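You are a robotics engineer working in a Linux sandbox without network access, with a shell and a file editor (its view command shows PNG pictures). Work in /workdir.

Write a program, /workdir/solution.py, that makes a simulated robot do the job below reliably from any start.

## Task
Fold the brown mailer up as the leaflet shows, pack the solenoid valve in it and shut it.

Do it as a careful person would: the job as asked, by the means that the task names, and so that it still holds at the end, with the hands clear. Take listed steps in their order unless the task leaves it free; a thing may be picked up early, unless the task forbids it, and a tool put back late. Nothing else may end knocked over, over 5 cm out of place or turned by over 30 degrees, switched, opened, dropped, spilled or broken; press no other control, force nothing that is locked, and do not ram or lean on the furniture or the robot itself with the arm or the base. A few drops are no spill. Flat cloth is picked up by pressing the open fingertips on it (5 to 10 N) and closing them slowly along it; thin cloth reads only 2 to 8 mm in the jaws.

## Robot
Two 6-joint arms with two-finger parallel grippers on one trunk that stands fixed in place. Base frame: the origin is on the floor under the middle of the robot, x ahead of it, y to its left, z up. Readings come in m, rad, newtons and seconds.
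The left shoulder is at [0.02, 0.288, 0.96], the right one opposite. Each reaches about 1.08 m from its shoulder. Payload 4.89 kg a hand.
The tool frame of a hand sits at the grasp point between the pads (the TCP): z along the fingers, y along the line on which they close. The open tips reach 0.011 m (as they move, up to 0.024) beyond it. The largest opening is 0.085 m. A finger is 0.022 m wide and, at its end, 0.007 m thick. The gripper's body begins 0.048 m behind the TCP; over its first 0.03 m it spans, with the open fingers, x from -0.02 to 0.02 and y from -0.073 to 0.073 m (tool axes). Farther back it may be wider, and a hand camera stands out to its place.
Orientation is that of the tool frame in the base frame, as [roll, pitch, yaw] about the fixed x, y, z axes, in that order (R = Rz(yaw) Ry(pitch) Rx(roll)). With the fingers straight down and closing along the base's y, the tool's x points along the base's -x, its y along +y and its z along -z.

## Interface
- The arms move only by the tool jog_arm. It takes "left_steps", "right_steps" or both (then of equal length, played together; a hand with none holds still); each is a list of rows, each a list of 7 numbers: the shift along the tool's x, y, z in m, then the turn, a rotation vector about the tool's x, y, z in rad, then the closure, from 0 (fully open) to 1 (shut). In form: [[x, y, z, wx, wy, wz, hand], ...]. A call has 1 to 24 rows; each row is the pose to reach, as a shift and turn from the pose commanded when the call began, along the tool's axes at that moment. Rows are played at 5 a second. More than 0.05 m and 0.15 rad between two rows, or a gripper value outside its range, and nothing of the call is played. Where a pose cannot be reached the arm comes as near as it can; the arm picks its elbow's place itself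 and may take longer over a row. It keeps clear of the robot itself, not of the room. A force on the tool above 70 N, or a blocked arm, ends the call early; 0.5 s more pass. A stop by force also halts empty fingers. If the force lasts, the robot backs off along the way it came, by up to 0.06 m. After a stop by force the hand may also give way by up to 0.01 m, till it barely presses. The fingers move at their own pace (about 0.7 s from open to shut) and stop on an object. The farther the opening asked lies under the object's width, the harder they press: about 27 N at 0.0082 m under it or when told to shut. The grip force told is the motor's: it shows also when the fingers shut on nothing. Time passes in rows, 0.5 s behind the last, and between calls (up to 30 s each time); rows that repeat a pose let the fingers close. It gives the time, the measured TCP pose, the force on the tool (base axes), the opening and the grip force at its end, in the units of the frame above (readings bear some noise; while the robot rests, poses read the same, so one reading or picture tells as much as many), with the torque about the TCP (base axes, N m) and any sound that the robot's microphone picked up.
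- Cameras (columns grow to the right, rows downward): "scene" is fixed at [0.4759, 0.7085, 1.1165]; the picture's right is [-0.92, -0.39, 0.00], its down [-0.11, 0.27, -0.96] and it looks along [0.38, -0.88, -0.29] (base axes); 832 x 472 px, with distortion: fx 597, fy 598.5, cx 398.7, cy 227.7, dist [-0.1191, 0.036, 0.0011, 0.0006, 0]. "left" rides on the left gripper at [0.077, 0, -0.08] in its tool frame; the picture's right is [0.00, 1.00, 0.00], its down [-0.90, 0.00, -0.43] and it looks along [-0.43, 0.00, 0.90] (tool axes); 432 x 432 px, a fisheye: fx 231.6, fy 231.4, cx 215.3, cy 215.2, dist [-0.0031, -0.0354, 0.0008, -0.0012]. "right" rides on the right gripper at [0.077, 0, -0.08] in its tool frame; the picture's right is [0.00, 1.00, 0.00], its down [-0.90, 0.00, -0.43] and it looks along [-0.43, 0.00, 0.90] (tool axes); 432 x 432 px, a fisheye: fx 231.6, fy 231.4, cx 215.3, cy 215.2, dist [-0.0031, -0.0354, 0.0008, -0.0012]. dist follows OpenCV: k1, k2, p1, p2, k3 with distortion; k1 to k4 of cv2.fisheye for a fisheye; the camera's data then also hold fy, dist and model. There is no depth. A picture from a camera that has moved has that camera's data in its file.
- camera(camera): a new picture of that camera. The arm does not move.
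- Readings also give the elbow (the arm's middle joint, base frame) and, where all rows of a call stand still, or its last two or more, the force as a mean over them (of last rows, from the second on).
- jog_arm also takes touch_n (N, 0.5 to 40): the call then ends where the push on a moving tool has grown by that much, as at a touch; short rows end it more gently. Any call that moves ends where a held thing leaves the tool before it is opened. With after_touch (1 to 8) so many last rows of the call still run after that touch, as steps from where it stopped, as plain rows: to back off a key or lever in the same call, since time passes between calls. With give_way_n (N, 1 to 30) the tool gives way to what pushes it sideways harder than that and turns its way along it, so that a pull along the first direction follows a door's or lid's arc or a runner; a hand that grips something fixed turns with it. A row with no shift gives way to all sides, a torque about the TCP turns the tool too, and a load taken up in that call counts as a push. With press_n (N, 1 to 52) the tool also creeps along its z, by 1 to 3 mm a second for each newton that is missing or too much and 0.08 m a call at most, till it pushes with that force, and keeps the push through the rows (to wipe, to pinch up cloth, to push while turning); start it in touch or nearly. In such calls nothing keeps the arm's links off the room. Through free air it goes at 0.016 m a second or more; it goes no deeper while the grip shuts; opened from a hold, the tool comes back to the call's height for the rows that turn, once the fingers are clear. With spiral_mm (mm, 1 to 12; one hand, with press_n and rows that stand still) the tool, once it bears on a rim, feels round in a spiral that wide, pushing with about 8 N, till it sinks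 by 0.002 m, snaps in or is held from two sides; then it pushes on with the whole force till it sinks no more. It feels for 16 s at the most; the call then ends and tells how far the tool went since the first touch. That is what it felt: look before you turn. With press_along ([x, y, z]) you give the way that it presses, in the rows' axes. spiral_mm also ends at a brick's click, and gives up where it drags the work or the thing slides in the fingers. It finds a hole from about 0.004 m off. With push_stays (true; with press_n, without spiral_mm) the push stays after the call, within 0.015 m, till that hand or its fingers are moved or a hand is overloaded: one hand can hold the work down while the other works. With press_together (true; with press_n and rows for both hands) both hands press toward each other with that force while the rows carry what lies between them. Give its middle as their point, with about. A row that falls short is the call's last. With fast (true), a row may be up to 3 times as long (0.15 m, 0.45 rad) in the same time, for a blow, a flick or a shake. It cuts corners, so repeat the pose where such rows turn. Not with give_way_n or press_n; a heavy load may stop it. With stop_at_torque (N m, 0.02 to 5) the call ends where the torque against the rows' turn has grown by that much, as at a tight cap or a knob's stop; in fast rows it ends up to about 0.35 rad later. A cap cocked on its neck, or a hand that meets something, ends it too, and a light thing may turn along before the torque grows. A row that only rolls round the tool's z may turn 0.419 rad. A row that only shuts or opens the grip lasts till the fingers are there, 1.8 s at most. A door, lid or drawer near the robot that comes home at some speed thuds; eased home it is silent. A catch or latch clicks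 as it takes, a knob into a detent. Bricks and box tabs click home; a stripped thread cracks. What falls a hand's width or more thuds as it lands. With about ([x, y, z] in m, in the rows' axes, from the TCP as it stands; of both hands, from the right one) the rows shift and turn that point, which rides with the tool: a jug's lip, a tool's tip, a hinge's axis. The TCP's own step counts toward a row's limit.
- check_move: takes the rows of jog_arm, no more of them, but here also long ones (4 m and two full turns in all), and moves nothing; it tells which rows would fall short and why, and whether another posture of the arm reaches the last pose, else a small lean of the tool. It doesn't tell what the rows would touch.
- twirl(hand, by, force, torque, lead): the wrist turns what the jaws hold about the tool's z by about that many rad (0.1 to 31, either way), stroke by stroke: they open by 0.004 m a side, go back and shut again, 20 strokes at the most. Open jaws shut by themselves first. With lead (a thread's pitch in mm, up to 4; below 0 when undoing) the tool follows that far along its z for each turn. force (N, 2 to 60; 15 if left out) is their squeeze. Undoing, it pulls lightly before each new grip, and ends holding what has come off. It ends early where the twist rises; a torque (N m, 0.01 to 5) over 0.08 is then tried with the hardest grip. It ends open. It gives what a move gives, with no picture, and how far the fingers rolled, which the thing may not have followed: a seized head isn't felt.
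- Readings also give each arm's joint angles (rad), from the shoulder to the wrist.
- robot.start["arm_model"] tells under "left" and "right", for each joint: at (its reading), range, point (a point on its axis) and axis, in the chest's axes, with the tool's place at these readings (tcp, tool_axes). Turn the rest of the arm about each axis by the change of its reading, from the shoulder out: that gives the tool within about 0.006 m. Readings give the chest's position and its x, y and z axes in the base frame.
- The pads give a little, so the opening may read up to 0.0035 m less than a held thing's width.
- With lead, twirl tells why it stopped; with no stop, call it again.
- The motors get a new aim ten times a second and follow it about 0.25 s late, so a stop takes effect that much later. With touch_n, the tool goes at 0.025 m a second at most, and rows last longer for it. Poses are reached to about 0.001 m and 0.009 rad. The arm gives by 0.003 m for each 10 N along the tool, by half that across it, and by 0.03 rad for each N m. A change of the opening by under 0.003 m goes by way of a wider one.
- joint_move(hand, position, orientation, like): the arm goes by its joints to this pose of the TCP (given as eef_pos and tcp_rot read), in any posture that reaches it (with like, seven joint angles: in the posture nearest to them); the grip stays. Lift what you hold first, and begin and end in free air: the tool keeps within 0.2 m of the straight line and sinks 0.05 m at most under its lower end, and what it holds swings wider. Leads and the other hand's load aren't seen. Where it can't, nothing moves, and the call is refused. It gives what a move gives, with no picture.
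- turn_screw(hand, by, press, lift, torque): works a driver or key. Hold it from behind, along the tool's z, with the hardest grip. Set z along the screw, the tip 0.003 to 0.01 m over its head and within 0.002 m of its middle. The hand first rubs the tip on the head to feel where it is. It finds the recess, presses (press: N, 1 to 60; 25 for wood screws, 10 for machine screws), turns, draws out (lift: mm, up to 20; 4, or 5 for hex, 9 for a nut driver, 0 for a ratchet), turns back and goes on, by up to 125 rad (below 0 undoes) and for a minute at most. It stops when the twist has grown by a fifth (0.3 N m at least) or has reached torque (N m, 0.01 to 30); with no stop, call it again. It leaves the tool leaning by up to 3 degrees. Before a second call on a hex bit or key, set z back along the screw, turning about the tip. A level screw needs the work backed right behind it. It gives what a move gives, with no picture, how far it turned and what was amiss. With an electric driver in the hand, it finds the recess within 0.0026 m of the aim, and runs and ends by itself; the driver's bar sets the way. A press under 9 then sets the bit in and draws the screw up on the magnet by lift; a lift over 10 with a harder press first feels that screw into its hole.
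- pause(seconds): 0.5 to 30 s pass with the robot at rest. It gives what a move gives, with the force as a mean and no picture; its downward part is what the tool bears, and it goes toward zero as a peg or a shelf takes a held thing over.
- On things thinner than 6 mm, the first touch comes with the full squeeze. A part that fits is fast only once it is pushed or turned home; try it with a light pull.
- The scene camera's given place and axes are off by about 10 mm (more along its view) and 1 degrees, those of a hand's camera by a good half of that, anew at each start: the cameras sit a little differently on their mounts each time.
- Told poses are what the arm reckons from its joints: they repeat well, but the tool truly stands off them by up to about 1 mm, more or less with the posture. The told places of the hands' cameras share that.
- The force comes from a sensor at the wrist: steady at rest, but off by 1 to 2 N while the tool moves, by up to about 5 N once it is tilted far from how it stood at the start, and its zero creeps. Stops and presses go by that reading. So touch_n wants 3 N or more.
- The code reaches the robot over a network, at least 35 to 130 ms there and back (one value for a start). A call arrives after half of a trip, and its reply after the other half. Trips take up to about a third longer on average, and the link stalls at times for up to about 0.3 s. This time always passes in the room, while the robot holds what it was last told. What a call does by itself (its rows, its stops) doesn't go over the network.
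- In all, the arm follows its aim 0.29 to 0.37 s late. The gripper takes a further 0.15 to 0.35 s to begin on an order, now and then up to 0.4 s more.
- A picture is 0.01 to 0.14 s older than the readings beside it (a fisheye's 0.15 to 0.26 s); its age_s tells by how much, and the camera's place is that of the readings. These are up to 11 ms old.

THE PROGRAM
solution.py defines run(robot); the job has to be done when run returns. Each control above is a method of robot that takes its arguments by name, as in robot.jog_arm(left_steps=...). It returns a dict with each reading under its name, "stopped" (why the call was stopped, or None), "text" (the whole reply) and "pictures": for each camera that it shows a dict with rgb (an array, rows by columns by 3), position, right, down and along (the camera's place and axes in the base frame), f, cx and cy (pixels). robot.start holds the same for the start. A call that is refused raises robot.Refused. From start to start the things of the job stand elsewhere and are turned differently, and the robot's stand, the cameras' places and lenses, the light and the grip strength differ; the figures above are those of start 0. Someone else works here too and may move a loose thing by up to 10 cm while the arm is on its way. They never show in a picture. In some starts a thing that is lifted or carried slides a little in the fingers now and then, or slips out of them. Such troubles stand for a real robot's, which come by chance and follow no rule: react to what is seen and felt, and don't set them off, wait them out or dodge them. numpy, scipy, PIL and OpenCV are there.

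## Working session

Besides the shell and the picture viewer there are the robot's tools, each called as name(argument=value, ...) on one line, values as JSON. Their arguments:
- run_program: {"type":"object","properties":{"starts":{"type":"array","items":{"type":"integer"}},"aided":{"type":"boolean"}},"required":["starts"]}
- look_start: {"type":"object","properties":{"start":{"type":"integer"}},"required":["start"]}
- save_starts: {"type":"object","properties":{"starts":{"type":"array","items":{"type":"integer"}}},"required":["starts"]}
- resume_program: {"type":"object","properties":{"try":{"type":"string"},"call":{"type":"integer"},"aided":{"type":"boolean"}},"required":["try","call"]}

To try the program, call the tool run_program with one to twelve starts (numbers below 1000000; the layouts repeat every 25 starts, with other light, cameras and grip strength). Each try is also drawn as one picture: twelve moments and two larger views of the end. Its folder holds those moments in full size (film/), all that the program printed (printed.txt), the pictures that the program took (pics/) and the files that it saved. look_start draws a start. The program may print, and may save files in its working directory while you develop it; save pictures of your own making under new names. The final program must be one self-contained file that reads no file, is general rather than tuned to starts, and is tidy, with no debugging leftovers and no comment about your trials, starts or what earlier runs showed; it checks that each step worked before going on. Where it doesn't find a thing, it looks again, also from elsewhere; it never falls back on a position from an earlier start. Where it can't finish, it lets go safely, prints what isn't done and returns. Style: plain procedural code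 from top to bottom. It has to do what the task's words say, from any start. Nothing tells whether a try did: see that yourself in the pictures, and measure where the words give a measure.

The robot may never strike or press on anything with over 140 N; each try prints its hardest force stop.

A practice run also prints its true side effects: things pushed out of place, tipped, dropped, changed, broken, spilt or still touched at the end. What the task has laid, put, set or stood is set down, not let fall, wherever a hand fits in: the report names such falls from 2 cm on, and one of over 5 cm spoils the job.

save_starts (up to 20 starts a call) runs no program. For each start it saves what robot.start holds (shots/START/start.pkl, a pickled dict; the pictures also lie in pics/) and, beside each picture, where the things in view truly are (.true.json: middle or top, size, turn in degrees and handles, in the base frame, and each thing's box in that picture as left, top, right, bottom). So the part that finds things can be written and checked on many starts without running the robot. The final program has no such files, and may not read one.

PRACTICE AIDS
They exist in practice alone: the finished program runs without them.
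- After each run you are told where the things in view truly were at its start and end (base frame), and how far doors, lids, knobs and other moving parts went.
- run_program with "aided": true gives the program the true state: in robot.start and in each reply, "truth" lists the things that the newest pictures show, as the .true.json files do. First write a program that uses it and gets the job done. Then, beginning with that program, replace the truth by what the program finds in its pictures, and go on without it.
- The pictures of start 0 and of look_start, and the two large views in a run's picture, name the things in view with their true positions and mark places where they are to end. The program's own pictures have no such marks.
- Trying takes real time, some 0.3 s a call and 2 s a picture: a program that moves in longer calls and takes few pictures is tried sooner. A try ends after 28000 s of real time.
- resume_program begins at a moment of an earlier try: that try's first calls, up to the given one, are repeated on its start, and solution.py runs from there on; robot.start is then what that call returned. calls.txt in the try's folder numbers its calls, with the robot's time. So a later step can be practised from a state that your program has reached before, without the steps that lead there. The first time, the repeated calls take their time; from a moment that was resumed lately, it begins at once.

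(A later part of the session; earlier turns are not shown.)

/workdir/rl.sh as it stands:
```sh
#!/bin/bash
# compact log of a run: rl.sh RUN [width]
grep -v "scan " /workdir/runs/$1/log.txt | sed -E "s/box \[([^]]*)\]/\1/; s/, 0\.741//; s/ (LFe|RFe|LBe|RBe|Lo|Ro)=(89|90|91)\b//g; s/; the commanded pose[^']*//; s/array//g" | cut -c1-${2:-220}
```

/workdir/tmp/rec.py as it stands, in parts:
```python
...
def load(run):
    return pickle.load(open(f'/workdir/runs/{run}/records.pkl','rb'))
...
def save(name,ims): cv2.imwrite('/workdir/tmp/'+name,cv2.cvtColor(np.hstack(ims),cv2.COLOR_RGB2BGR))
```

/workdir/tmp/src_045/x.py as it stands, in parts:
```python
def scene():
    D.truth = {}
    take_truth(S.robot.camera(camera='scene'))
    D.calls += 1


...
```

resume_program(try="046_start29", call=181, aided=true)

```text
start 29: the program ran to its end; ended at 491 s after 128 calls; force stops 0; side effects: none; picture: runs/071_start29/film.png
truly, at the start (base frame, m): brown mailer middle [0.789, -0.03, 0.741], turned 35.0 degrees; solenoid valve middle [0.903, -0.323, 0.753], turned 88.0 degrees; brown mailer inside top [0.787, -0.027, 0.743], turned 35.0 degrees; brown mailer tuck flap middle [0.655, 0.165, 0.741], turned to -0.0 degrees (shut 90.0, open 0.0); brown mailer lid middle [0.698, 0.103, 0.741], turned to -0.0 degrees (shut 90.0, open 0.0); brown mailer left lid wing middle [0.613, 0.046, 0.741], turned to 0.0 degrees (shut 90.0, open 0.0); brown mailer right lid wing middle [0.781, 0.161, 0.741], turned to 0.0 degrees (shut 90.0, open 0.0); brown mailer back wall middle [0.743, 0.037, 0.741], turned to -0.0 degrees (shut 90.0, open 0.0); brown mailer left back ear middle [0.651, -0.029, 0.741], turned to 0.0 degrees (shut 90.0, open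 0.0); brown mailer right back ear middle [0.838, 0.1, 0.741], turned to 0.0 degrees (shut 90.0, open 0.0); brown mailer left inner wall middle [0.639, -0.134, 0.741], turned to 0.0 degrees (shut 90.0, open 0.0); brown mailer left front ear middle [0.741, -0.161, 0.741], turned to -0.0 degrees (shut 90.0, open 0.0); brown mailer left wall top middle [0.664, -0.116, 0.741], turned to 0.0 degrees (shut 90.0, open 0.0); brown mailer left outer wall middle [0.69, -0.099, 0.741], turned to -0.0 degrees (shut 90.0, open 0.0); brown mailer right outer wall middle [0.889, 0.038, 0.741], turned to -0.0 degrees (shut 90.0, open 0.0); brown mailer right wall top middle [0.915, 0.056, 0.741], turned to 0.0 degrees (shut 90.0, open 0.0)
truly, at the end (base frame, m): brown mailer middle [0.719, 0.067, 0.741], turned -90.0 degrees; solenoid valve middle [0.694, -0.144, 0.769], turned 58.0 degrees; brown mailer inside top [0.723, 0.067, 0.743], turned -90.0 degrees; brown mailer right lid wing middle [0.78, -0.036, 0.85], turned to -0.8 degrees (shut 90.0, open 0.0); brown mailer left lid wing middle [0.78, 0.168, 0.85], turned to 1.2 degrees (shut 90.0, open 0.0); brown mailer right wall top middle [0.718, -0.023, 0.796], turned to 93.9 degrees (shut 90.0, open 0.0); brown mailer left wall top middle [0.719, 0.157, 0.796], turned to 94.5 degrees (shut 90.0, open 0.0); brown mailer right outer wall middle [0.718, -0.027, 0.769], turned to 89.5 degrees (shut 90.0, open 0.0); brown mailer left outer wall middle [0.719, 0.16, 0.769], turned to 89.5 degrees (shut 90.0, open 0.0); brown mailer right inner wall middle [0.718, -0.02, 0.769], turned to 85.4 degrees (shut 90.0, open 0.0); brown mailer left inner wall middle [0.719, 0.153, 0.769], turned to 84.8 degrees (shut 90.0, open 0.0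); brown mailer right back ear middle [0.751, -0.024, 0.769], turned to 89.4 degrees (shut 90.0, open 0.0); brown mailer tuck flap middle [0.785, 0.066, 0.925], turned to 0.8 degrees (shut 90.0, open 0.0); brown mailer lid middle [0.78, 0.066, 0.849], turned to -0.2 degrees (shut 90.0, open 0.0); brown mailer front wall middle [0.664, 0.067, 0.769], turned to 88.5 degrees (shut 90.0, open 0.0); brown mailer back wall middle [0.775, 0.066, 0.769], turned to 86.1 degrees (shut 90.0, open 0.0)
truly, parts that move: brown mailer tuck flap turns from 90 (shut) to 0 (open) degrees: -0 at the start, -0 to 0.9 on the way, 0.8 at the end; brown mailer lid turns from 90 (shut) to 0 (open) degrees: -0 at the start, -9.1 to 4.8 on the way, -0.2 at the end; brown mailer left lid wing turns from 90 (shut) to 0 (open) degrees: 0 at the start, 0 to 1.4 on the way, 1.2 at the end; brown mailer right lid wing turns from 90 (shut) to 0 (open) degrees: 0 at the start, -0.8 to 0.8 on the way, -0.8 at the end; brown mailer back wall turns from 90 (shut) to 0 (open) degrees: -0 at the start, -0.5 to 134.4 on the way, 86.1 at the end; brown mailer left back ear turns from 90 (shut) to 0 (open) degrees: 0 at the start, -0.4 to 153.3 on the way, 89.4 at the end; brown mailer right back ear turns from 90 (shut) to 0 (open) degrees: 0 at the start, -0.4 to 155.3 on the way, 89.4 at the end; brown mailer left inner wall turns from 90 (shut) to 0 (open) degrees: 0 at the start, 0 to 107.4 on the way, 84.8 at the end
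Not done the valve did not get into the box
```

```bash
cd /workdir && ./rl.sh 071_start29 230; ls runs/071_start29/pics/*.png | xargs -n1 basename | tr '\n' ' '
```

```text
[185 342s] == survey at 0.077,0.009,-89.0 err -0.7,0.1,0.9 Lt=79/94 Li=93/85 [280, 297]
valve score 0.63
valve score 0.85
valve score 0.81
[196 357s] == survey at 0.077,0.009,-89.2 err -1.1,0.6,0.7 Lt=79/94 Li=93/85 [283]
## dropped at 135 ([152.0, -14.0, 29.0], 'yaw', 58.0, 'tilt', 90)
## dropped at 135 ([152.0, -14.0, 29.0], 'yaw', 58.0, 'tilt', 90)
[203 366s] == survey at 0.077,0.009,-88.9 err -0.7,0.1,0.9 Lt=79/94 Li=93/85 [268, 288]
coil area 0 
valve score 0.47
valve score 0.61
valve score 0.57
valve score 0.55
valve score 0.56
[217 386s] pressed: 0.707, 0.008 y-90 F=88 B=86 Lt=94 Li=85 Rt=94 Ri=85 | r -0,5,4.3 F2,-3,10 w0
[218 389s] dragged: 0.719, 0.067 y-90 F=88 B=86 Lt=94 Li=85 Rt=94 Ri=85 | r -93,9,4.5 F5,-1,10 w0
[225 394s] == survey at 0.089,0.068,-89.6 err -1.2,0.2,0.6 Lt=79/94 Li=93/85 [281, 288]
valve score 0.50
valve score 0.51
valve score 0.57
valve score 0.56
valve score 0.56
[236 406s] == survey at 0.088,0.067,-89.6 err -0.4,-0.1,0.5 Lt=79/94 Li=93/85 [277, 297]
coil area 0 
valve score 0.49
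valve score 0.50
valve score 0.57
valve score 0.56
valve score 0.54
[250 422s] == survey at 0.089,0.068,-89.6 err -0.6,0.0,0.5 Lt=79/94 Li=93/85 [279, 293]
coil area 0 
valve score 0.50
valve score 0.50
valve score 0.58
valve score 0.57
valve score 0.57
[264 438s] == survey at 0.088,0.068,-89.6 err -0.5,-0.1,0.5 Lt=79/94 Li=93/85 [276, 294]
coil area 0 
valve score 0.50
valve score 0.49
valve score 0.57
valve score 0.56
valve score 0.57
[278 455s] == survey at 0.088,0.068,-89.5 err -0.6,-0.3,0.6 Lt=79/94 Li=93/85 [276, 296]
coil area 0 
valve score 0.50
valve score 0.49
valve score 0.58
valve score 0.55
valve score 0.56
[292 471s] == survey at 0.088,0.068,-89.6 err -0.6,-0.1,0.5 Lt=79/94 Li=93/85 [283, 292]
coil area 0 
valve score 0.51
valve score 0.48
valve score 0.57
valve score 0.55
valve score 0.55
[306 487s] == survey at 0.089,0.067,-89.7 err -0.4,0.0,0.5 Lt=79/94 Li=93/85 [280, 292]
coil area 0 
217_right.png 220_left.png 221_right.png 223_right.png 225_right.png 233_left.png 239_left.png 240_right.png 242_right.png 246_right.png 248_right.png 250_right.png 252_right.png 260_left.png 261_right.png 263_left.png 264_right.png 266_right.png 268_right.png 270_right.png 272_right.png 274_left.png 275_right.png 277_right.png 281_right.png 283_right.png 285_right.png 287_right.png 289_left.png 290_right.png 292_right.png 295_right.png 297_right.png 299_right.png 302_right.png 304_left.png 305_right.png 307_right.png 310_right.png 312_right.png 314_right.png 316_right.png 318_left.png 319_right.png 321_right.png 325_right.png 327_right.png 329_right.png 331_right.png 333_left.png 334_right.png 336_right.png 339_right.png 341_right.png 343_right.png 345_right.png 348_left.png 349_right.png 351_right.png 
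```

```bash
cd /workdir && python3 - <<'EOF'
from PIL import Image, ImageDraw
sel=['240_right','246_right','248_right','250_right','252_right','264_right']
W=Image.new('RGB',(3*432,2*432))
for k,n in enumerate(sel):
    im=Image.open(f'runs/071_start29/pics/{n}.png'); ImageDraw.Draw(im).text((5,5),n,fill=(255,255,0)); W.paste(im,((k%3)*432,(k//3)*432))
W.save('tmp/a71.png')
EOF
grep -h "solenoid" -A0 shots/0/pics/*scene.true.json | head -3; python3 - <<'EOF'
import json,glob
t=json.load(open(glob.glob('/workdir/shots/0/pics/*scene.true.json')[0]))
t=t if isinstance(t,list) else t.get('things',t)
print([o for o in t if 'valve' in o['name']])
EOF
```

```text
{"time_s": 0.0, "things": [{"name": "brown mailer", "centre": [0.759, 0.009, 0.741], "size": [0.186, 0.108, 0.003], "yaw": -111.0, "tilt": 0, "foot_top_z": [0.74, 0.743], "box": [342, 291, 490, 360]}, {"name": "solenoid valve", "centre": [0.726, -0.235, 0.753], "size": [0.074, 0.059, 0.027], "yaw": 26.0, "tilt": 0, "foot_top_z": [0.74, 0.767], "box": [464, 248, 507, 273]}, {"name": "brown mailer inside", "top": [0.762, 0.008, 0.743], "size": [0.142, 0.081], "yaw": -111.0}, {"name": "brown mailer right inner wall", "centre": [0.693, -0.16, 0.741], "handles": [[0.686, -0.178, 0.741]], "moves": "turns", "axis": [-0.93, 0.36, 0.0], "pivot": [0.703, -0.135, 0.741], "now": 0.0, "shut_open": [90.0, 0.0], "box": [460, 273, 529, 300]}, {"name": "brown mailer front wall", "centre": [0.683, 0.039, 0.741], "moves": "turns", "axis": [0.36, 0.93, 0.0], "pivot": [0.708, 0.029, 0.741], "now": 0.0, "shut_open": [90.0, 0.0], "box": [400, 312, 520, 376]}, {"name": "brown mailer right wall top", "centre": [0.704, -0.132, 0.741], "moves": "turns", "axis": [-0.93, 0.36, 0.0], "pivot": [0.705, -0.129, 0.741], "now": 0.0, "shut_open": [90.0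, 0.0], "box": [457, 281, 511, 301]}, {"name": "brown mailer left front ear", "centre": [0.725, 0.144, 0.741], "handles": [[0.735, 0.16, 0.741]], "moves": "turns", "axis": [0.93, -0.36, 0.0], "pivot": [0.715, 0.123, 0.741], "now": -0.0, "shut_open": [90.0, 0.0], "box": [374, 359, 431, 387]}, {"name": "brown mailer right front ear", "centre": [0.643, -0.067, 0.741], "handles": [[0.64, -0.086, 0.741]], "moves": "turns", "axis": [-0.93, 0.36, 0.0], "pivot": [0.65, -0.045, 0.741], "now": -0.0, "shut_open": [90.0, 0.0], "box": [489, 303, 528, 325]}, {"name": "brown mailer right outer wall", "centre": [0.715, -0.103, 0.741], "moves": "turns", "axis": [-0.93, 0.36, 0.0], "pivot": [0.725, -0.078, 0.741], "now": -0.0, "shut_open": [90.0, 0.0], "box": [434, 281, 512, 313]}, {"name": "brown mailer left outer wall", "centre": [0.803, 0.122, 0.741], "moves": "turns", "axis": [0.93, -0.36, 0.0], "pivot": [0.793, 0.096, 0.741], "now": -0.0, "shut_open": [90.0, 0.0], "box": [308, 330, 399, 378]}, {"name": "brown mailer right back ear", "centre": [0.792, -0.126, 0.741], "handles": [[0.782, -0.141, 0.741]], "moves": "turns", "axis": [-0.93, 0.36, 0.0], "pivot": [0.803, -0.104, 0.741], "now": 0.0, "shut_open": [90.0, 0.0], "box": [408, 277, 449, 292]}, {"name": "brown mailer left wall top", "centre": [0.814, 0.151, 0.741], "moves": "turns", "axis": [0.93, -0.36, 0.0], "pivot": [0.812, 0.148, 0.741], "now": 0.0, "shut_open": [90.0, 0.0], "box": [306, 345, 363, 379]}, {"name": "brown mailer left inner wall", "centre": [0.825, 0.179, 0.741], "handles": [[0.832, 0.197, 0.741]], "moves": "turns", "axis": [0.93, -0.36, 0.0], "pivot": [0.815, 0.154, 0.741], "now": 0.0, "shut_open": [90.0, 0.0], "box": [274, 347, 359, 396]}, {"name": "brown mailer back wall", "centre": [0.835, -0.02, 0.741], "moves":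 "turns", "axis": [-0.36, -0.93, 0.0], "pivot": [0.809, -0.01, 0.741], "now": -0.0, "shut_open": [90.0, 0.0], "box": [318, 282, 430, 331]}, {"name": "brown mailer right lid wing", "centre": [0.873, -0.145, 0.741], "handles": [[0.877, -0.165, 0.741]], "moves": "turns", "axis": [-0.93, 0.36, 0.0], "pivot": [0.878, -0.125, 0.741], "now": 0.0, "shut_open": [90.0, 0.0], "box": [364, 264, 407, 284]}]}
[{'name': 'solenoid valve', 'centre': [0.726, -0.235, 0.753], 'size': [0.074, 0.059, 0.027], 'yaw': 26.0, 'tilt': 0, 'foot_top_z': [0.74, 0.767], 'box': [464, 248, 507, 273]}]
```

View /workdir/tmp/a71.png

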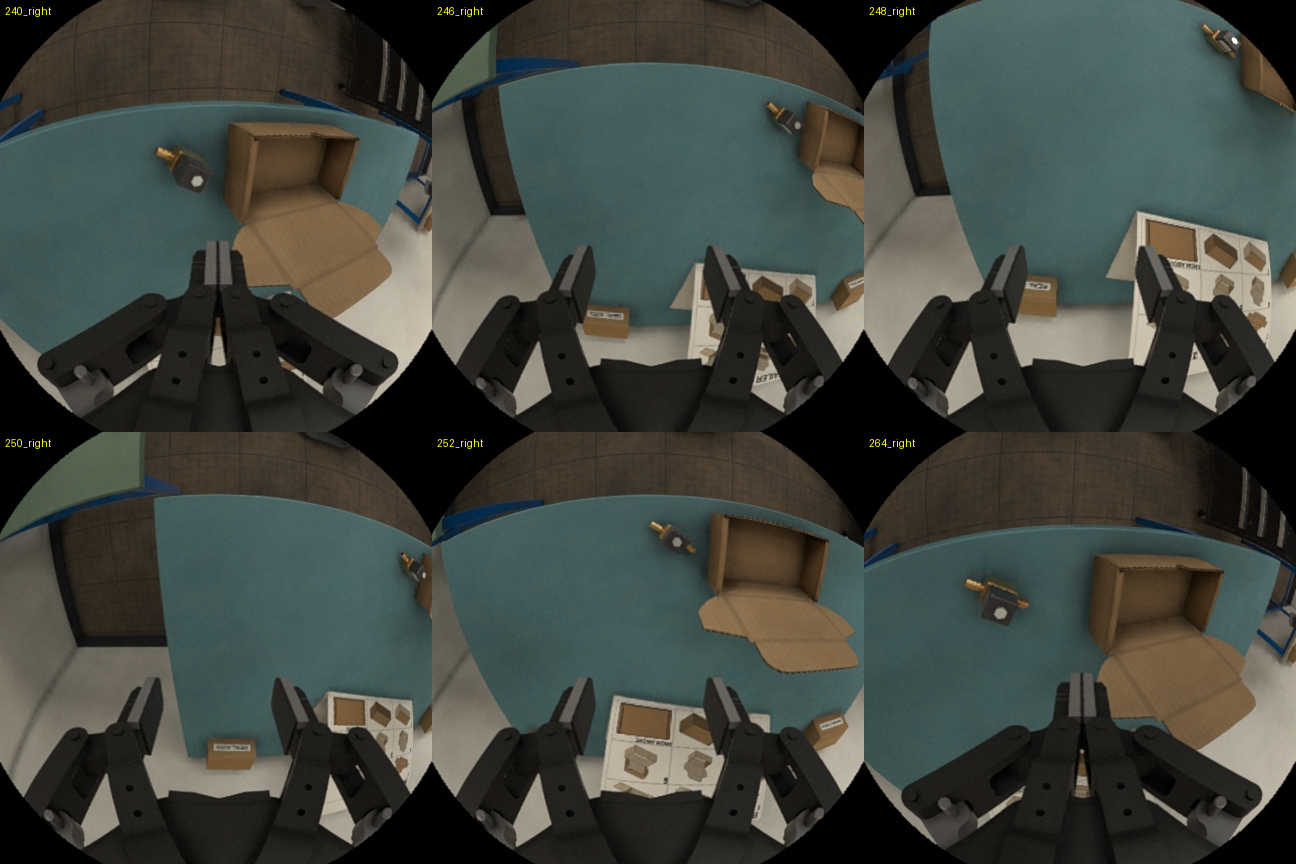

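```bash
cd /workdir && python3 final.py && cp solution.py tmp/final_072.py && rm -rf tmp/src_072 && cp -r src tmp/src_072 && md5sum solution.py
```

```text
unused: set()
1134 lines
f5575f377e9e7a2178bafac5fae1c21a  solution.py
```

run_program(starts=[236,237,238,239,240,241,242,243,244,245,246,247])

```text
start 236: the program ran to its end; ended at 496 s after 260 calls; force stops 0; side effects: none; picture: runs/072_start236/film.png
truly, at the start (base frame, m): brown mailer middle [0.838, 0.088, 0.741], turned 56.0 degrees; solenoid valve middle [0.88, -0.205, 0.753], turned 122.0 degrees; brown mailer inside top [0.834, 0.09, 0.743], turned 56.0 degrees; brown mailer left inner wall middle [0.735, -0.063, 0.741], turned to 0.0 degrees (shut 90.0, open 0.0); brown mailer right lid wing middle [0.761, 0.263, 0.741], turned to 0.0 degrees (shut 90.0, open 0.0); brown mailer tuck flap middle [0.641, 0.221, 0.741], turned to -0.0 degrees (shut 90.0, open 0.0); brown mailer left wall top middle [0.752, -0.038, 0.741], turned to 0.0 degrees (shut 90.0, open 0.0); brown mailer lid middle [0.704, 0.179, 0.741], turned to -0.0 degrees (shut 90.0, open 0.0); brown mailer left outer wall middle [0.77, -0.012, 0.741], turned to -0.0 degrees (shut 90.0, open 0.0); brown mailer right back ear middle [0.835, 0.227, 0.741], turned to 0.0 degrees (shut 90.0, open 0.0); brown mailer left back ear middle [0.708, 0.039, 0.741], turned to 0.0 degrees (shut 90.0, open 0.0); brown mailer left front ear middle [0.84, -0.051, 0.741], turned to -0.0 degrees (shut 90.0, open 0.0); brown mailer back wall middle [0.77, 0.134, 0.741], turned to -0.0 degrees (shut 90.0, open 0.0); brown mailer left lid wing middle [0.646, 0.095, 0.741], turned to 0.0 degrees (shut 90.0, open 0.0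)
truly, at the end (base frame, m): brown mailer right wall top middle [0.652, -0.087, 0.797], turned to 88.5 degrees (shut 90.0, open 0.0); brown mailer left wall top middle [0.655, 0.093, 0.797], turned to 90.0 degrees (shut 90.0, open 0.0); brown mailer right outer wall middle [0.652, -0.091, 0.769], turned to 89.5 degrees (shut 90.0, open 0.0); brown mailer left outer wall middle [0.655, 0.096, 0.769], turned to 89.5 degrees (shut 90.0, open 0.0); brown mailer right inner wall middle [0.652, -0.084, 0.77], turned to 90.7 degrees (shut 90.0, open 0.0); brown mailer left inner wall middle [0.655, 0.089, 0.77], turned to 89.2 degrees (shut 90.0, open 0.0); brown mailer lid middle [0.654, 0.003, 0.794], turned to 91.1 degrees (shut 90.0, open 0.0); brown mailer front wall middle [0.599, 0.004, 0.769], turned to 88.4 degrees (shut 90.0, open 0.0)
truly, parts that move: brown mailer left inner wall turns from 90 (shut) to 0 (open) degrees: 0 at the start, 0 to 107.3 on the way, 89.2 at the end; brown mailer right lid wing turns from 90 (shut) to 0 (open) degrees: 0 at the start, -0.4 to 163.4 on the way, 94.4 at the end; brown mailer tuck flap turns from 90 (shut) to 0 (open) degrees: -0 at the start, -0.9 to 108.3 on the way, 88.4 at the end; brown mailer left wall top turns from 90 (shut) to 0 (open) degrees: 0 at the start, 0 to 99.4 on the way, 90 at the end; brown mailer lid turns from 90 (shut) to 0 (open) degrees: -0 at the start, -11.4 to 91.2 on the way, 91.1 at the end; brown mailer left outer wall turns from 90 (shut) to 0 (open) degrees: -0 at the start, -0 to 90.5 on the way, 89.5 at the end; brown mailer right back ear turns from 90 (shut) to 0 (open) degrees: 0 at the start, -0.4 to 152.4 on the way, 89.5 at the end; brown mailer left back ear turns from 90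 (shut) to 0 (open) degrees: 0 at the start, -0.4 to 153 on the way, 89.5 at the end
The mailer is folded, packed and shut.

start 237: the program ran to its end; ended at 486 s after 230 calls; force stops 0; side effects: none; picture: runs/072_start237/film.png
truly, at the start (base frame, m): brown mailer middle [0.741, 0.023, 0.741], turned -53.0 degrees; solenoid valve middle [0.68, -0.246, 0.753], turned 28.0 degrees; brown mailer inside top [0.744, 0.025, 0.743], turned -53.0 degrees; brown mailer left inner wall middle [0.63, 0.167, 0.741], turned to 0.0 degrees (shut 90.0, open 0.0); brown mailer left wall top middle [0.648, 0.143, 0.741], turned to 0.0 degrees (shut 90.0, open 0.0); brown mailer left outer wall middle [0.667, 0.119, 0.741], turned to -0.0 degrees (shut 90.0, open 0.0); brown mailer left front ear middle [0.608, 0.064, 0.741], turned to -0.0 degrees (shut 90.0, open 0.0); brown mailer left back ear middle [0.735, 0.161, 0.741], turned to 0.0 degrees (shut 90.0, open 0.0); brown mailer left lid wing middle [0.807, 0.202, 0.741], turned to 0.0 degrees (shut 90.0, open 0.0); brown mailer front wall middle [0.676, -0.027, 0.741], turned to 0.0 degrees (shut 90.0, open 0.0); brown mailer back wall middle [0.805, 0.072, 0.741], turned to -0.0 degrees (shut 90.0, open 0.0); brown mailer lid middle [0.869, 0.121, 0.741], turned to -0.0 degrees (shut 90.0, open 0.0); brown mailer tuck flap middle [0.929, 0.167, 0.741], turned to -0.0 degrees (shut 90.0, open 0.0); brown mailer right outer wall middle [0.814, -0.073, 0.741], turned to -0.0 degrees (shut 90.0, open 0.0); brown mailer right front ear middle [0.746, -0.116, 0.741], turned to -0.0 degrees (shut 90.0, open 0.0); brown mailer right back ear middle [0.873, -0.019, 0.741], turned to 0.0 degrees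 (shut 90.0, open 0.0)
truly, at the end (base frame, m): brown mailer left wall top middle [0.657, 0.092, 0.797], turned to 90.4 degrees (shut 90.0, open 0.0); brown mailer right wall top middle [0.656, -0.089, 0.797], turned to 88.4 degrees (shut 90.0, open 0.0); brown mailer left outer wall middle [0.657, 0.095, 0.769], turned to 89.5 degrees (shut 90.0, open 0.0); brown mailer right outer wall middle [0.656, -0.092, 0.769], turned to 89.5 degrees (shut 90.0, open 0.0); brown mailer left inner wall middle [0.657, 0.088, 0.769], turned to 88.9 degrees (shut 90.0, open 0.0); brown mailer right inner wall middle [0.656, -0.085, 0.77], turned to 90.8 degrees (shut 90.0, open 0.0); brown mailer lid middle [0.657, 0.001, 0.794], turned to 91.1 degrees (shut 90.0, open 0.0); brown mailer front wall middle [0.602, 0.002, 0.769], turned to 88.9 degrees (shut 90.0, open 0.0); brown mailer back wall middle [0.71, 0.001, 0.769], turned to 91.4 degrees (shut 90.0, open 0.0)
truly, parts that move: brown mailer left inner wall turns from 90 (shut) to 0 (open) degrees: 0 at the start, 0 to 107.5 on the way, 88.9 at the end; brown mailer left wall top turns from 90 (shut) to 0 (open) degrees: 0 at the start, 0 to 99.1 on the way, 90.4 at the end; brown mailer left outer wall turns from 90 (shut) to 0 (open) degrees: -0 at the start, -0 to 90.5 on the way, 89.5 at the end; brown mailer left front ear turns from 90 (shut) to 0 (open) degrees: -0 at the start, -0.1 to 155.7 on the way, 89.5 at the end; brown mailer left back ear turns from 90 (shut) to 0 (open) degrees: 0 at the start, -0.7 to 154.4 on the way, 89.5 at the end; brown mailer left lid wing turns from 90 (shut) to 0 (open) degrees: 0 at the start, 0 to 162.5 on the way, 94.1 at the end; brown mailer front wall turns from 90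 (shut) to 0 (open) degrees: 0 at the start, -0.9 to 134.2 on the way, 88.9 at the end; brown mailer back wall turns from 90 (shut) to 0 (open) degrees: -0 at the start, -0.5 to 134.6 on the way, 91.4 at the end
The mailer is folded, packed and shut.

start 238: the program ran to its end; ended at 485 s after 232 calls; force stops 0; side effects: none; picture: runs/072_start238/film.png
truly, at the start (base frame, m): brown mailer middle [0.775, 0.063, 0.741], turned -61.0 degrees; solenoid valve middle [0.668, -0.236, 0.753], turned 152.0 degrees; brown mailer inside top [0.778, 0.065, 0.743], turned -61.0 degrees; brown mailer left inner wall middle [0.688, 0.223, 0.741], turned to 0.0 degrees (shut 90.0, open 0.0); brown mailer left wall top middle [0.702, 0.196, 0.741], turned to 0.0 degrees (shut 90.0, open 0.0); brown mailer left outer wall middle [0.717, 0.169, 0.741], turned to -0.0 degrees (shut 90.0, open 0.0); brown mailer left back ear middle [0.791, 0.201, 0.741], turned to 0.0 degrees (shut 90.0, open 0.0); brown mailer left front ear middle [0.65, 0.124, 0.741], turned to -0.0 degrees (shut 90.0, open 0.0); brown mailer left lid wing middle [0.868, 0.23, 0.741], turned to 0.0 degrees (shut 90.0, open 0.0); brown mailer back wall middle [0.846, 0.102, 0.741], turned to -0.0 degrees (shut 90.0, open 0.0); brown mailer front wall middle [0.703, 0.024, 0.741], turned to 0.0 degrees (shut 90.0, open 0.0); brown mailer lid middle [0.917, 0.14, 0.741], turned to -0.0 degrees (shut 90.0, open 0.0); brown mailer right front ear middle [0.759, -0.075, 0.741], turned to -0.0 degrees (shut 90.0, open 0.0); brown mailer tuck flap middle [0.983, 0.177, 0.741], turned to -0.0 degrees (shut 90.0, open 0.0); brown mailer right back ear middle [0.899, 0.002, 0.741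], turned to 0.0 degrees (shut 90.0, open 0.0)
truly, at the end (base frame, m): brown mailer right wall top middle [0.654, -0.089, 0.797], turned to 87.7 degrees (shut 90.0, open 0.0); brown mailer left wall top middle [0.647, 0.091, 0.797], turned to 90.2 degrees (shut 90.0, open 0.0); brown mailer left outer wall middle [0.647, 0.094, 0.769], turned to 89.5 degrees (shut 90.0, open 0.0); brown mailer right outer wall middle [0.654, -0.093, 0.769], turned to 89.5 degrees (shut 90.0, open 0.0); brown mailer right inner wall middle [0.654, -0.086, 0.77], turned to 91.5 degrees (shut 90.0, open 0.0); brown mailer left inner wall middle [0.648, 0.087, 0.769], turned to 89.1 degrees (shut 90.0, open 0.0); brown mailer lid middle [0.651, 0.001, 0.794], turned to 91.1 degrees (shut 90.0, open 0.0); brown mailer front wall middle [0.596, -0.001, 0.769], turned to 88.5 degrees (shut 90.0, open 0.0)
truly, parts that move: brown mailer left inner wall turns from 90 (shut) to 0 (open) degrees: 0 at the start, 0 to 107.5 on the way, 89.1 at the end; brown mailer left wall top turns from 90 (shut) to 0 (open) degrees: 0 at the start, 0 to 99.3 on the way, 90.2 at the end; brown mailer left outer wall turns from 90 (shut) to 0 (open) degrees: -0 at the start, -0 to 90.5 on the way, 89.5 at the end; brown mailer left back ear turns from 90 (shut) to 0 (open) degrees: 0 at the start, -0.7 to 153.4 on the way, 89.5 at the end; brown mailer left front ear turns from 90 (shut) to 0 (open) degrees: -0 at the start, -2 to 156.4 on the way, 89.5 at the end; brown mailer left lid wing turns from 90 (shut) to 0 (open) degrees: 0 at the start, 0 to 164.6 on the way, 95.4 at the end; brown mailer back wall turns from 90 (shut) to 0 (open) degrees: -0 at the start, -0.5 to 134.6 on the way, 91.4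 at the end; brown mailer front wall turns from 90 (shut) to 0 (open) degrees: 0 at the start, -1 to 135.4 on the way, 88.5 at the end
The mailer is folded, packed and shut.

start 239: the program ran to its end; ended at 459 s after 218 calls; force stops 0; side effects: none; picture: runs/072_start239/film.png
truly, at the start (base frame, m): brown mailer middle [0.747, 0.035, 0.741], turned -114.0 degrees; solenoid valve middle [0.732, -0.276, 0.753], turned 86.0 degrees; brown mailer inside top [0.751, 0.033, 0.743], turned -114.0 degrees; brown mailer left front ear middle [0.721, 0.172, 0.741], turned to -0.0 degrees (shut 90.0, open 0.0); brown mailer front wall middle [0.673, 0.068, 0.741], turned to 0.0 degrees (shut 90.0, open 0.0); brown mailer right inner wall middle [0.673, -0.131, 0.741], turned to 0.0 degrees (shut 90.0, open 0.0); brown mailer right wall top middle [0.685, -0.103, 0.741], turned to 0.0 degrees (shut 90.0, open 0.0); brown mailer right front ear middle [0.628, -0.035, 0.741], turned to -0.0 degrees (shut 90.0, open 0.0); brown mailer left outer wall middle [0.797, 0.145, 0.741], turned to -0.0 degrees (shut 90.0, open 0.0); brown mailer right outer wall middle [0.698, -0.075, 0.741], turned to -0.0 degrees (shut 90.0, open 0.0); brown mailer left wall top middle [0.81, 0.174, 0.741], turned to 0.0 degrees (shut 90.0, open 0.0); brown mailer left inner wall middle [0.822, 0.201, 0.741], turned to 0.0 degrees (shut 90.0, open 0.0); brown mailer right back ear middle [0.774, -0.101, 0.741], turned to 0.0 degrees (shut 90.0, open 0.0); brown mailer left back ear middle [0.867, 0.106, 0.741], turned to 0.0 degrees (shut 90.0, open 0.0); brown mailer back wall middle [0.822, 0.002, 0.741], turned to -0.0 degrees (shut 90.0, open 0.0)
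truly, at the end (base frame, m): brown mailer left wall top middle [0.644, 0.092, 0.797], turned to 88.4 degrees (shut 90.0, open 0.0); brown mailer right wall top middle [0.649, -0.088, 0.797], turned to 86.8 degrees (shut 90.0, open 0.0); brown mailer left outer wall middle [0.643, 0.096, 0.769], turned to 89.5 degrees (shut 90.0, open 0.0); brown mailer right outer wall middle [0.649, -0.091, 0.769], turned to 89.5 degrees (shut 90.0, open 0.0); brown mailer right inner wall middle [0.649, -0.084, 0.77], turned to 92.4 degrees (shut 90.0, open 0.0); brown mailer left inner wall middle [0.644, 0.088, 0.77], turned to 90.9 degrees (shut 90.0, open 0.0); brown mailer lid middle [0.647, 0.002, 0.794], turned to 91.1 degrees (shut 90.0, open 0.0); brown mailer front wall middle [0.591, 0.0, 0.769], turned to 87.0 degrees (shut 90.0, open 0.0); brown mailer tuck flap middle [0.595, 0.001, 0.768], turned to 88.3 degrees (shut 90.0, open 0.0)
truly, parts that move: brown mailer left front ear turns from 90 (shut) to 0 (open) degrees: -0 at the start, -1.6 to 156.1 on the way, 89.4 at the end; brown mailer front wall turns from 90 (shut) to 0 (open) degrees: 0 at the start, -1.5 to 135.2 on the way, 87 at the end; brown mailer right inner wall turns from 90 (shut) to 0 (open) degrees: 0 at the start, 0 to 106.4 on the way, 92.4 at the end; brown mailer right wall top turns from 90 (shut) to 0 (open) degrees: 0 at the start, 0 to 91.4 on the way, 86.8 at the end; brown mailer right front ear turns from 90 (shut) to 0 (open) degrees: -0 at the start, -1.6 to 158.5 on the way, 89.4 at the end; brown mailer left outer wall turns from 90 (shut) to 0 (open) degrees: -0 at the start, -0 to 90.5 on the way, 89.5 at the end; brown mailer right outer wall turns from 90 (shut) to 0 (open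) degrees: -0 at the start, -0 to 90.5 on the way, 89.5 at the end; brown mailer left wall top turns from 90 (shut) to 0 (open) degrees: 0 at the start, 0 to 90.1 on the way, 88.4 at the end
The mailer is folded, packed and shut.

start 240: the program ran to its end; ended at 509 s after 239 calls; force stops 0; side effects: none; picture: runs/072_start240/film.png
truly, at the start (base frame, m): brown mailer middle [0.848, -0.051, 0.741], turned 136.0 degrees; solenoid valve middle [0.919, -0.31, 0.753], turned 30.0 degrees; brown mailer inside top [0.846, -0.054, 0.743], turned 136.0 degrees; brown mailer right inner wall middle [0.718, 0.076, 0.741], turned to 0.0 degrees (shut 90.0, open 0.0); brown mailer right wall top middle [0.74, 0.055, 0.741], turned to 0.0 degrees (shut 90.0, open 0.0); brown mailer right outer wall middle [0.762, 0.034, 0.741], turned to -0.0 degrees (shut 90.0, open 0.0); brown mailer right front ear middle [0.823, 0.086, 0.741], turned to -0.0 degrees (shut 90.0, open 0.0); brown mailer right back ear middle [0.711, -0.029, 0.741], turned to 0.0 degrees (shut 90.0, open 0.0); brown mailer tuck flap middle [0.682, -0.221, 0.741], turned to -0.0 degrees (shut 90.0, open 0.0); brown mailer left lid wing middle [0.808, -0.238, 0.741], turned to 0.0 degrees (shut 90.0, open 0.0); brown mailer right lid wing middle [0.662, -0.096, 0.741], turned to 0.0 degrees (shut 90.0, open 0.0); brown mailer lid middle [0.736, -0.166, 0.741], turned to -0.0 degrees (shut 90.0, open 0.0); brown mailer front wall middle [0.905, 0.007, 0.741], turned to 0.0 degrees (shut 90.0, open 0.0); brown mailer back wall middle [0.791, -0.109, 0.741], turned to -0.0 degrees (shut 90.0, open 0.0); brown mailer left back ear middle [0.874, -0.187, 0.741], turned to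 0.0 degrees (shut 90.0, open 0.0)
truly, at the end (base frame, m): brown mailer left wall top middle [0.751, 0.096, 0.797], turned to 90.0 degrees (shut 90.0, open 0.0); brown mailer right wall top middle [0.759, -0.085, 0.797], turned to 87.7 degrees (shut 90.0, open 0.0); brown mailer left outer wall middle [0.751, 0.099, 0.769], turned to 89.5 degrees (shut 90.0, open 0.0); brown mailer right outer wall middle [0.759, -0.088, 0.769], turned to 89.5 degrees (shut 90.0, open 0.0); brown mailer left inner wall middle [0.752, 0.092, 0.77], turned to 89.3 degrees (shut 90.0, open 0.0); brown mailer right inner wall middle [0.759, -0.081, 0.77], turned to 91.5 degrees (shut 90.0, open 0.0); brown mailer lid middle [0.755, 0.005, 0.794], turned to 91.1 degrees (shut 90.0, open 0.0); brown mailer front wall middle [0.7, 0.003, 0.769], turned to 88.4 degrees (shut 90.0, open 0.0); brown mailer back wall middle [0.808, 0.008, 0.769], turned to 91.4 degrees (shut 90.0, open 0.0)
truly, parts that move: brown mailer right inner wall turns from 90 (shut) to 0 (open) degrees: 0 at the start, -0.1 to 110.6 on the way, 91.5 at the end; brown mailer right wall top turns from 90 (shut) to 0 (open) degrees: 0 at the start, -0.1 to 99.4 on the way, 87.7 at the end; brown mailer right outer wall turns from 90 (shut) to 0 (open) degrees: -0 at the start, -0 to 90.5 on the way, 89.5 at the end; brown mailer right front ear turns from 90 (shut) to 0 (open) degrees: -0 at the start, -0.2 to 156.8 on the way, 89.5 at the end; brown mailer right back ear turns from 90 (shut) to 0 (open) degrees: 0 at the start, -1.7 to 154.4 on the way, 89.5 at the end; brown mailer tuck flap turns from 90 (shut) to 0 (open) degrees: -0 at the start, -1.1 to 108.1 on the way, 88.4 at the end; brown mailer left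 lid wing turns from 90 (shut) to 0 (open) degrees: 0 at the start, 0 to 163.8 on the way, 94.8 at the end; brown mailer right lid wing turns from 90 (shut) to 0 (open) degrees: 0 at the start, -0.6 to 163.3 on the way, 94 at the end
The mailer is folded, packed and shut.

start 241: the program ran to its end; ended at 450 s after 214 calls; force stops 0; side effects: none; picture: runs/072_start241/film.png
truly, at the start (base frame, m): brown mailer middle [0.736, 0.031, 0.741], turned -127.0 degrees; solenoid valve middle [0.747, -0.278, 0.753], turned 33.0 degrees; brown mailer inside top [0.739, 0.029, 0.743], turned -127.0 degrees; brown mailer left front ear middle [0.741, 0.17, 0.741], turned to -0.0 degrees (shut 90.0, open 0.0); brown mailer right inner wall middle [0.625, -0.114, 0.741], turned to 0.0 degrees (shut 90.0, open 0.0); brown mailer right back ear middle [0.731, -0.108, 0.741], turned to 0.0 degrees (shut 90.0, open 0.0); brown mailer right wall top middle [0.644, -0.09, 0.741], turned to 0.0 degrees (shut 90.0, open 0.0); brown mailer right lid wing middle [0.803, -0.148, 0.741], turned to 0.0 degrees (shut 90.0, open 0.0); brown mailer front wall middle [0.671, 0.08, 0.741], turned to 0.0 degrees (shut 90.0, open 0.0); brown mailer right outer wall middle [0.663, -0.065, 0.741], turned to -0.0 degrees (shut 90.0, open 0.0); brown mailer left outer wall middle [0.809, 0.127, 0.741], turned to -0.0 degrees (shut 90.0, open 0.0); brown mailer left wall top middle [0.828, 0.152, 0.741], turned to 0.0 degrees (shut 90.0, open 0.0); brown mailer left inner wall middle [0.846, 0.176, 0.741], turned to 0.0 degrees (shut 90.0, open 0.0); brown mailer right front ear middle [0.603, -0.011, 0.741], turned to -0.0 degrees (shut 90.0, open 0.0); brown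 mailer back wall middle [0.801, -0.018, 0.741], turned to -0.0 degrees (shut 90.0, open 0.0); brown mailer lid middle [0.864, -0.067, 0.741], turned to -0.0 degrees (shut 90.0, open 0.0)
truly, at the end (base frame, m): brown mailer left wall top middle [0.653, 0.093, 0.796], turned to 90.9 degrees (shut 90.0, open 0.0); brown mailer right wall top middle [0.659, -0.087, 0.797], turned to 89.0 degrees (shut 90.0, open 0.0); brown mailer left outer wall middle [0.653, 0.096, 0.769], turned to 89.5 degrees (shut 90.0, open 0.0); brown mailer right outer wall middle [0.659, -0.091, 0.769], turned to 89.5 degrees (shut 90.0, open 0.0); brown mailer left inner wall middle [0.653, 0.089, 0.769], turned to 88.4 degrees (shut 90.0, open 0.0); brown mailer right inner wall middle [0.658, -0.083, 0.77], turned to 90.3 degrees (shut 90.0, open 0.0); brown mailer lid middle [0.656, 0.003, 0.794], turned to 91.1 degrees (shut 90.0, open 0.0); brown mailer front wall middle [0.601, 0.001, 0.769], turned to 88.4 degrees (shut 90.0, open 0.0); brown mailer tuck flap middle [0.604, 0.001, 0.768], turned to 88.4 degrees (shut 90.0, open 0.0); brown mailer back wall middle [0.709, 0.005, 0.769], turned to 91.4 degrees (shut 90.0, open 0.0)
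truly, parts that move: brown mailer left front ear turns from 90 (shut) to 0 (open) degrees: -0 at the start, -1.9 to 155.9 on the way, 89.5 at the end; brown mailer right inner wall turns from 90 (shut) to 0 (open) degrees: 0 at the start, 0 to 102.9 on the way, 90.3 at the end; brown mailer right back ear turns from 90 (shut) to 0 (open) degrees: 0 at the start, -1.2 to 152.3 on the way, 89.5 at the end; brown mailer right wall top turns from 90 (shut) to 0 (open) degrees: 0 at the start, 0 to 99.2 on the way, 89 at the end; brown mailer right lid wing turns from 90 (shut) to 0 (open) degrees: 0 at the start, -0.3 to 162.4 on the way, 94 at the end; brown mailer front wall turns from 90 (shut) to 0 (open) degrees: 0 at the start, -1 to 135.3 on the way, 88.4 at the end; brown mailer right outer wall turns from 90 (shut) to 0 (open) degrees: -0 at the start, -0 to 90.5 on the way, 89.5 at the end; brown mailer left outer wall turns from 90 (shut) to 0 (open) degrees: -0 at the start, -0 to 90.4 on the way, 89.5 at the end
The mailer is folded, packed and shut.

start 242: the program ran to its end; ended at 484 s after 234 calls; force stops 0; side effects: none; picture: runs/072_start242/film.png
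truly, at the start (base frame, m): brown mailer middle [0.768, -0.116, 0.741], turned -131.0 degrees; solenoid valve middle [0.753, -0.321, 0.753], turned 45.0 degrees; brown mailer inside top [0.771, -0.118, 0.743], turned -131.0 degrees; brown mailer right inner wall middle [0.649, -0.253, 0.741], turned to 0.0 degrees (shut 90.0, open 0.0); brown mailer right wall top middle [0.668, -0.23, 0.741], turned to 0.0 degrees (shut 90.0, open 0.0); brown mailer right outer wall middle [0.689, -0.207, 0.741], turned to -0.0 degrees (shut 90.0, open 0.0); brown mailer front wall middle [0.706, -0.063, 0.741], turned to 0.0 degrees (shut 90.0, open 0.0); brown mailer right front ear middle [0.633, -0.149, 0.741], turned to -0.0 degrees (shut 90.0, open 0.0); brown mailer right back ear middle [0.754, -0.254, 0.741], turned to 0.0 degrees (shut 90.0, open 0.0); brown mailer left front ear middle [0.782, 0.023, 0.741], turned to -0.0 degrees (shut 90.0, open 0.0); brown mailer right lid wing middle [0.824, -0.299, 0.741], turned to 0.0 degrees (shut 90.0, open 0.0); brown mailer left outer wall middle [0.847, -0.024, 0.741], turned to -0.0 degrees (shut 90.0, open 0.0); brown mailer left wall top middle [0.867, -0.001, 0.741], turned to 0.0 degrees (shut 90.0, open 0.0); brown mailer left inner wall middle [0.887, 0.022, 0.741], turned to 0.0 degrees (shut 90.0, open 0.0); brown mailer back wall middle [0.83, -0.169, 0.741], turned to -0.0 degrees (shut 90.0, open 0.0); brown mailer lid middle [0.89, -0.221, 0.741], turned to -0.0 degrees (shut 90.0, open 0.0)
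truly, at the end (base frame, m): brown mailer left wall top middle [0.649, 0.094, 0.797], turned to 89.5 degrees (shut 90.0, open 0.0); brown mailer right wall top middle [0.648, -0.087, 0.797], turned to 86.6 degrees (shut 90.0, open 0.0); brown mailer right front ear middle [0.616, -0.087, 0.769], turned to 89.4 degrees (shut 90.0, open 0.0); brown mailer left outer wall middle [0.649, 0.097, 0.769], turned to 89.5 degrees (shut 90.0, open 0.0); brown mailer right outer wall middle [0.648, -0.09, 0.769], turned to 89.5 degrees (shut 90.0, open 0.0); brown mailer left lid wing middle [0.65, 0.084, 0.774], turned to 94.4 degrees (shut 90.0, open 0.0); brown mailer left inner wall middle [0.649, 0.09, 0.77], turned to 89.8 degrees (shut 90.0, open 0.0); brown mailer right inner wall middle [0.648, -0.083, 0.77], turned to 92.7 degrees (shut 90.0, open 0.0); brown mailer lid middle [0.649, 0.003, 0.794], turned to 92.1 degrees (shut 90.0, open 0.0); brown mailer front wall middle [0.593, 0.004, 0.769], turned to 87.2 degrees (shut 90.0, open 0.0); brown mailer tuck flap middle [0.597, 0.004, 0.768], turned to 87.2 degrees (shut 90.0, open 0.0); brown mailer back wall middle [0.702, 0.003, 0.769], turned to 90.4 degrees (shut 90.0, open 0.0)
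truly, parts that move: brown mailer right inner wall turns from 90 (shut) to 0 (open) degrees: 0 at the start, 0 to 107.7 on the way, 92.7 at the end; brown mailer right wall top turns from 90 (shut) to 0 (open) degrees: 0 at the start, 0 to 93.3 on the way, 86.6 at the end; brown mailer right outer wall turns from 90 (shut) to 0 (open) degrees: -0 at the start, -0 to 90.5 on the way, 89.5 at the end; brown mailer front wall turns from 90 (shut) to 0 (open) degrees: 0 at the start, -1.1 to 132.5 on the way, 87.2 at the end; brown mailer right front ear turns from 90 (shut) to 0 (open) degrees: -0 at the start, -0 to 158.1 on the way, 89.4 at the end; brown mailer right back ear turns from 90 (shut) to 0 (open) degrees: 0 at the start, -2.6 to 152.3 on the way, 89.5 at the end; brown mailer left front ear turns from 90 (shut) to 0 (open) degrees: -0 at the start, -0 to 155.8 on the way, 89.4 at the end; brown mailer right lid wing turns from 90 (shut) to 0 (open) degrees: 0 at the start, -0.4 to 163.9 on the way, 94.8 at the end
The mailer is folded, packed and shut.

start 243: the program ran to its end; ended at 459 s after 221 calls; force stops 0; side effects: none; picture: runs/072_start243/film.png
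truly, at the start (base frame, m): brown mailer middle [0.767, 0.062, 0.741], turned -95.0 degrees; solenoid valve middle [0.727, -0.349, 0.753], turned -165.0 degrees; brown mailer inside top [0.771, 0.062, 0.743], turned -95.0 degrees; brown mailer left front ear middle [0.696, 0.182, 0.741], turned to -0.0 degrees (shut 90.0, open 0.0); brown mailer right inner wall middle [0.752, -0.119, 0.741], turned to 0.0 degrees (shut 90.0, open 0.0); brown mailer left wall top middle [0.779, 0.214, 0.741], turned to 0.0 degrees (shut 90.0, open 0.0); brown mailer left inner wall middle [0.781, 0.244, 0.741], turned to 0.0 degrees (shut 90.0, open 0.0); brown mailer front wall middle [0.686, 0.069, 0.741], turned to 0.0 degrees (shut 90.0, open 0.0); brown mailer left outer wall middle [0.776, 0.183, 0.741], turned to -0.0 degrees (shut 90.0, open 0.0); brown mailer right wall top middle [0.755, -0.089, 0.741], turned to 0.0 degrees (shut 90.0, open 0.0); brown mailer right front ear middle [0.678, -0.044, 0.741], turned to -0.0 degrees (shut 90.0, open 0.0); brown mailer right outer wall middle [0.757, -0.058, 0.741], turned to -0.0 degrees (shut 90.0, open 0.0); brown mailer left back ear middle [0.856, 0.169, 0.741], turned to 0.0 degrees (shut 90.0, open 0.0); brown mailer right back ear middle [0.838, -0.057, 0.741], turned to 0.0 degrees (shut 90.0, open 0.0)
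truly, at the end (base frame, m): brown mailer right wall top middle [0.661, -0.088, 0.797], turned to 88.3 degrees (shut 90.0, open 0.0); brown mailer left wall top middle [0.65, 0.092, 0.797], turned to 89.9 degrees (shut 90.0, open 0.0); brown mailer right outer wall middle [0.661, -0.092, 0.769], turned to 89.5 degrees (shut 90.0, open 0.0); brown mailer left outer wall middle [0.65, 0.095, 0.769], turned to 89.5 degrees (shut 90.0, open 0.0); brown mailer left lid wing middle [0.651, 0.082, 0.774], turned to 94.3 degrees (shut 90.0, open 0.0); brown mailer right inner wall middle [0.661, -0.085, 0.77], turned to 90.9 degrees (shut 90.0, open 0.0); brown mailer left inner wall middle [0.651, 0.088, 0.77], turned to 89.3 degrees (shut 90.0, open 0.0); brown mailer lid middle [0.656, 0.002, 0.794], turned to 91.1 degrees (shut 90.0, open 0.0); brown mailer front wall middle [0.601, -0.002, 0.769], turned to 88.6 degrees (shut 90.0, open 0.0); brown mailer back wall middle [0.709, 0.005, 0.769], turned to 91.4 degrees (shut 90.0, open 0.0)
truly, parts that move: brown mailer left front ear turns from 90 (shut) to 0 (open) degrees: -0 at the start, -0 to 156.2 on the way, 89.5 at the end; brown mailer right inner wall turns from 90 (shut) to 0 (open) degrees: 0 at the start, 0 to 107.3 on the way, 90.9 at the end; brown mailer left wall top turns from 90 (shut) to 0 (open) degrees: 0 at the start, 0 to 99.3 on the way, 89.9 at the end; brown mailer left inner wall turns from 90 (shut) to 0 (open) degrees: 0 at the start, 0 to 108.6 on the way, 89.3 at the end; brown mailer front wall turns from 90 (shut) to 0 (open) degrees: 0 at the start, -0.9 to 133.9 on the way, 88.6 at the end; brown mailer left outer wall turns from 90 (shut) to 0 (open) degrees: -0 at the start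, -0 to 90.5 on the way, 89.5 at the end; brown mailer right wall top turns from 90 (shut) to 0 (open) degrees: 0 at the start, 0 to 99.4 on the way, 88.3 at the end; brown mailer right front ear turns from 90 (shut) to 0 (open) degrees: -0 at the start, -0 to 156.7 on the way, 89.5 at the end
The mailer is folded, packed and shut.

start 244: the program ran to its end; ended at 458 s after 224 calls; force stops 0; side effects: none; picture: runs/072_start244/film.png
truly, at the start (base frame, m): brown mailer middle [0.808, 0.161, 0.742], turned -138.0 degrees; solenoid valve middle [0.864, -0.204, 0.753], turned 111.0 degrees; brown mailer inside top [0.811, 0.158, 0.743], turned -138.0 degrees; brown mailer front wall middle [0.754, 0.221, 0.742], turned to -0.0 degrees (shut 90.0, open 0.0); brown mailer right front ear middle [0.67, 0.144, 0.742], turned to -0.0 degrees (shut 90.0, open 0.0); brown mailer left front ear middle [0.838, 0.297, 0.742], turned to -0.0 degrees (shut 90.0, open 0.0); brown mailer right inner wall middle [0.673, 0.039, 0.742], turned to 0.0 degrees (shut 90.0, open 0.0); brown mailer right lid wing middle [0.842, -0.027, 0.742], turned to 0.0 degrees (shut 90.0, open 0.0); brown mailer right back ear middle [0.778, 0.026, 0.742], turned to 0.0 degrees (shut 90.0, open 0.0); brown mailer right outer wall middle [0.719, 0.08, 0.742], turned to 0.0 degrees (shut 90.0, open 0.0); brown mailer right wall top middle [0.696, 0.059, 0.742], turned to 0.0 degrees (shut 90.0, open 0.0); brown mailer left outer wall middle [0.898, 0.243, 0.742], turned to -0.0 degrees (shut 90.0, open 0.0)
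truly, at the end (base frame, m): brown mailer middle [0.654, 0.003, 0.741], turned -87.0 degrees; brown mailer right wall top middle [0.658, -0.087, 0.797], turned to 88.2 degrees (shut 90.0, open 0.0); brown mailer left wall top middle [0.649, 0.093, 0.797], turned to 90.2 degrees (shut 90.0, open 0.0); brown mailer right outer wall middle [0.658, -0.09, 0.769], turned to 89.5 degrees (shut 90.0, open 0.0); brown mailer left outer wall middle [0.649, 0.096, 0.769], turned to 89.5 degrees (shut 90.0, open 0.0); brown mailer right lid wing middle [0.658, -0.077, 0.774], turned to 95.2 degrees (shut 90.0, open 0.0); brown mailer right inner wall middle [0.658, -0.083, 0.77], turned to 91.0 degrees (shut 90.0, open 0.0); brown mailer left inner wall middle [0.65, 0.089, 0.769], turned to 89.1 degrees (shut 90.0, open 0.0); brown mailer lid middle [0.654, 0.003, 0.794], turned to 91.1 degrees (shut 90.0, open 0.0); brown mailer front wall middle [0.599, 0.0, 0.769], turned to 89.0 degrees (shut 90.0, open 0.0); brown mailer tuck flap middle [0.602, 0.0, 0.768], turned to 88.4 degrees (shut 90.0, open 0.0)
truly, parts that move: brown mailer front wall turns from 90 (shut) to 0 (open) degrees: -0 at the start, -1.1 to 134.1 on the way, 89 at the end; brown mailer right front ear turns from 90 (shut) to 0 (open) degrees: -0 at the start, -0.1 to 156.3 on the way, 89.5 at the end; brown mailer left front ear turns from 90 (shut) to 0 (open) degrees: -0 at the start, -0 to 156.8 on the way, 89.5 at the end; brown mailer right inner wall turns from 90 (shut) to 0 (open) degrees: 0 at the start, -0.1 to 107.2 on the way, 91 at the end; brown mailer right lid wing turns from 90 (shut) to 0 (open) degrees: 0 at the start, -0.7 to 164.5 on the way, 95.2 at the end; brown mailer right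 back ear turns from 90 (shut) to 0 (open) degrees: 0 at the start, -1.2 to 155.2 on the way, 89.5 at the end; brown mailer right outer wall turns from 90 (shut) to 0 (open) degrees: 0 at the start, 0 to 90.5 on the way, 89.5 at the end; brown mailer right wall top turns from 90 (shut) to 0 (open) degrees: 0 at the start, -0.1 to 99.3 on the way, 88.2 at the end
The mailer is folded, packed and shut.

start 245: the program ran to its end; ended at 457 s after 224 calls; force stops 0; side effects: none; picture: runs/072_start245/film.png
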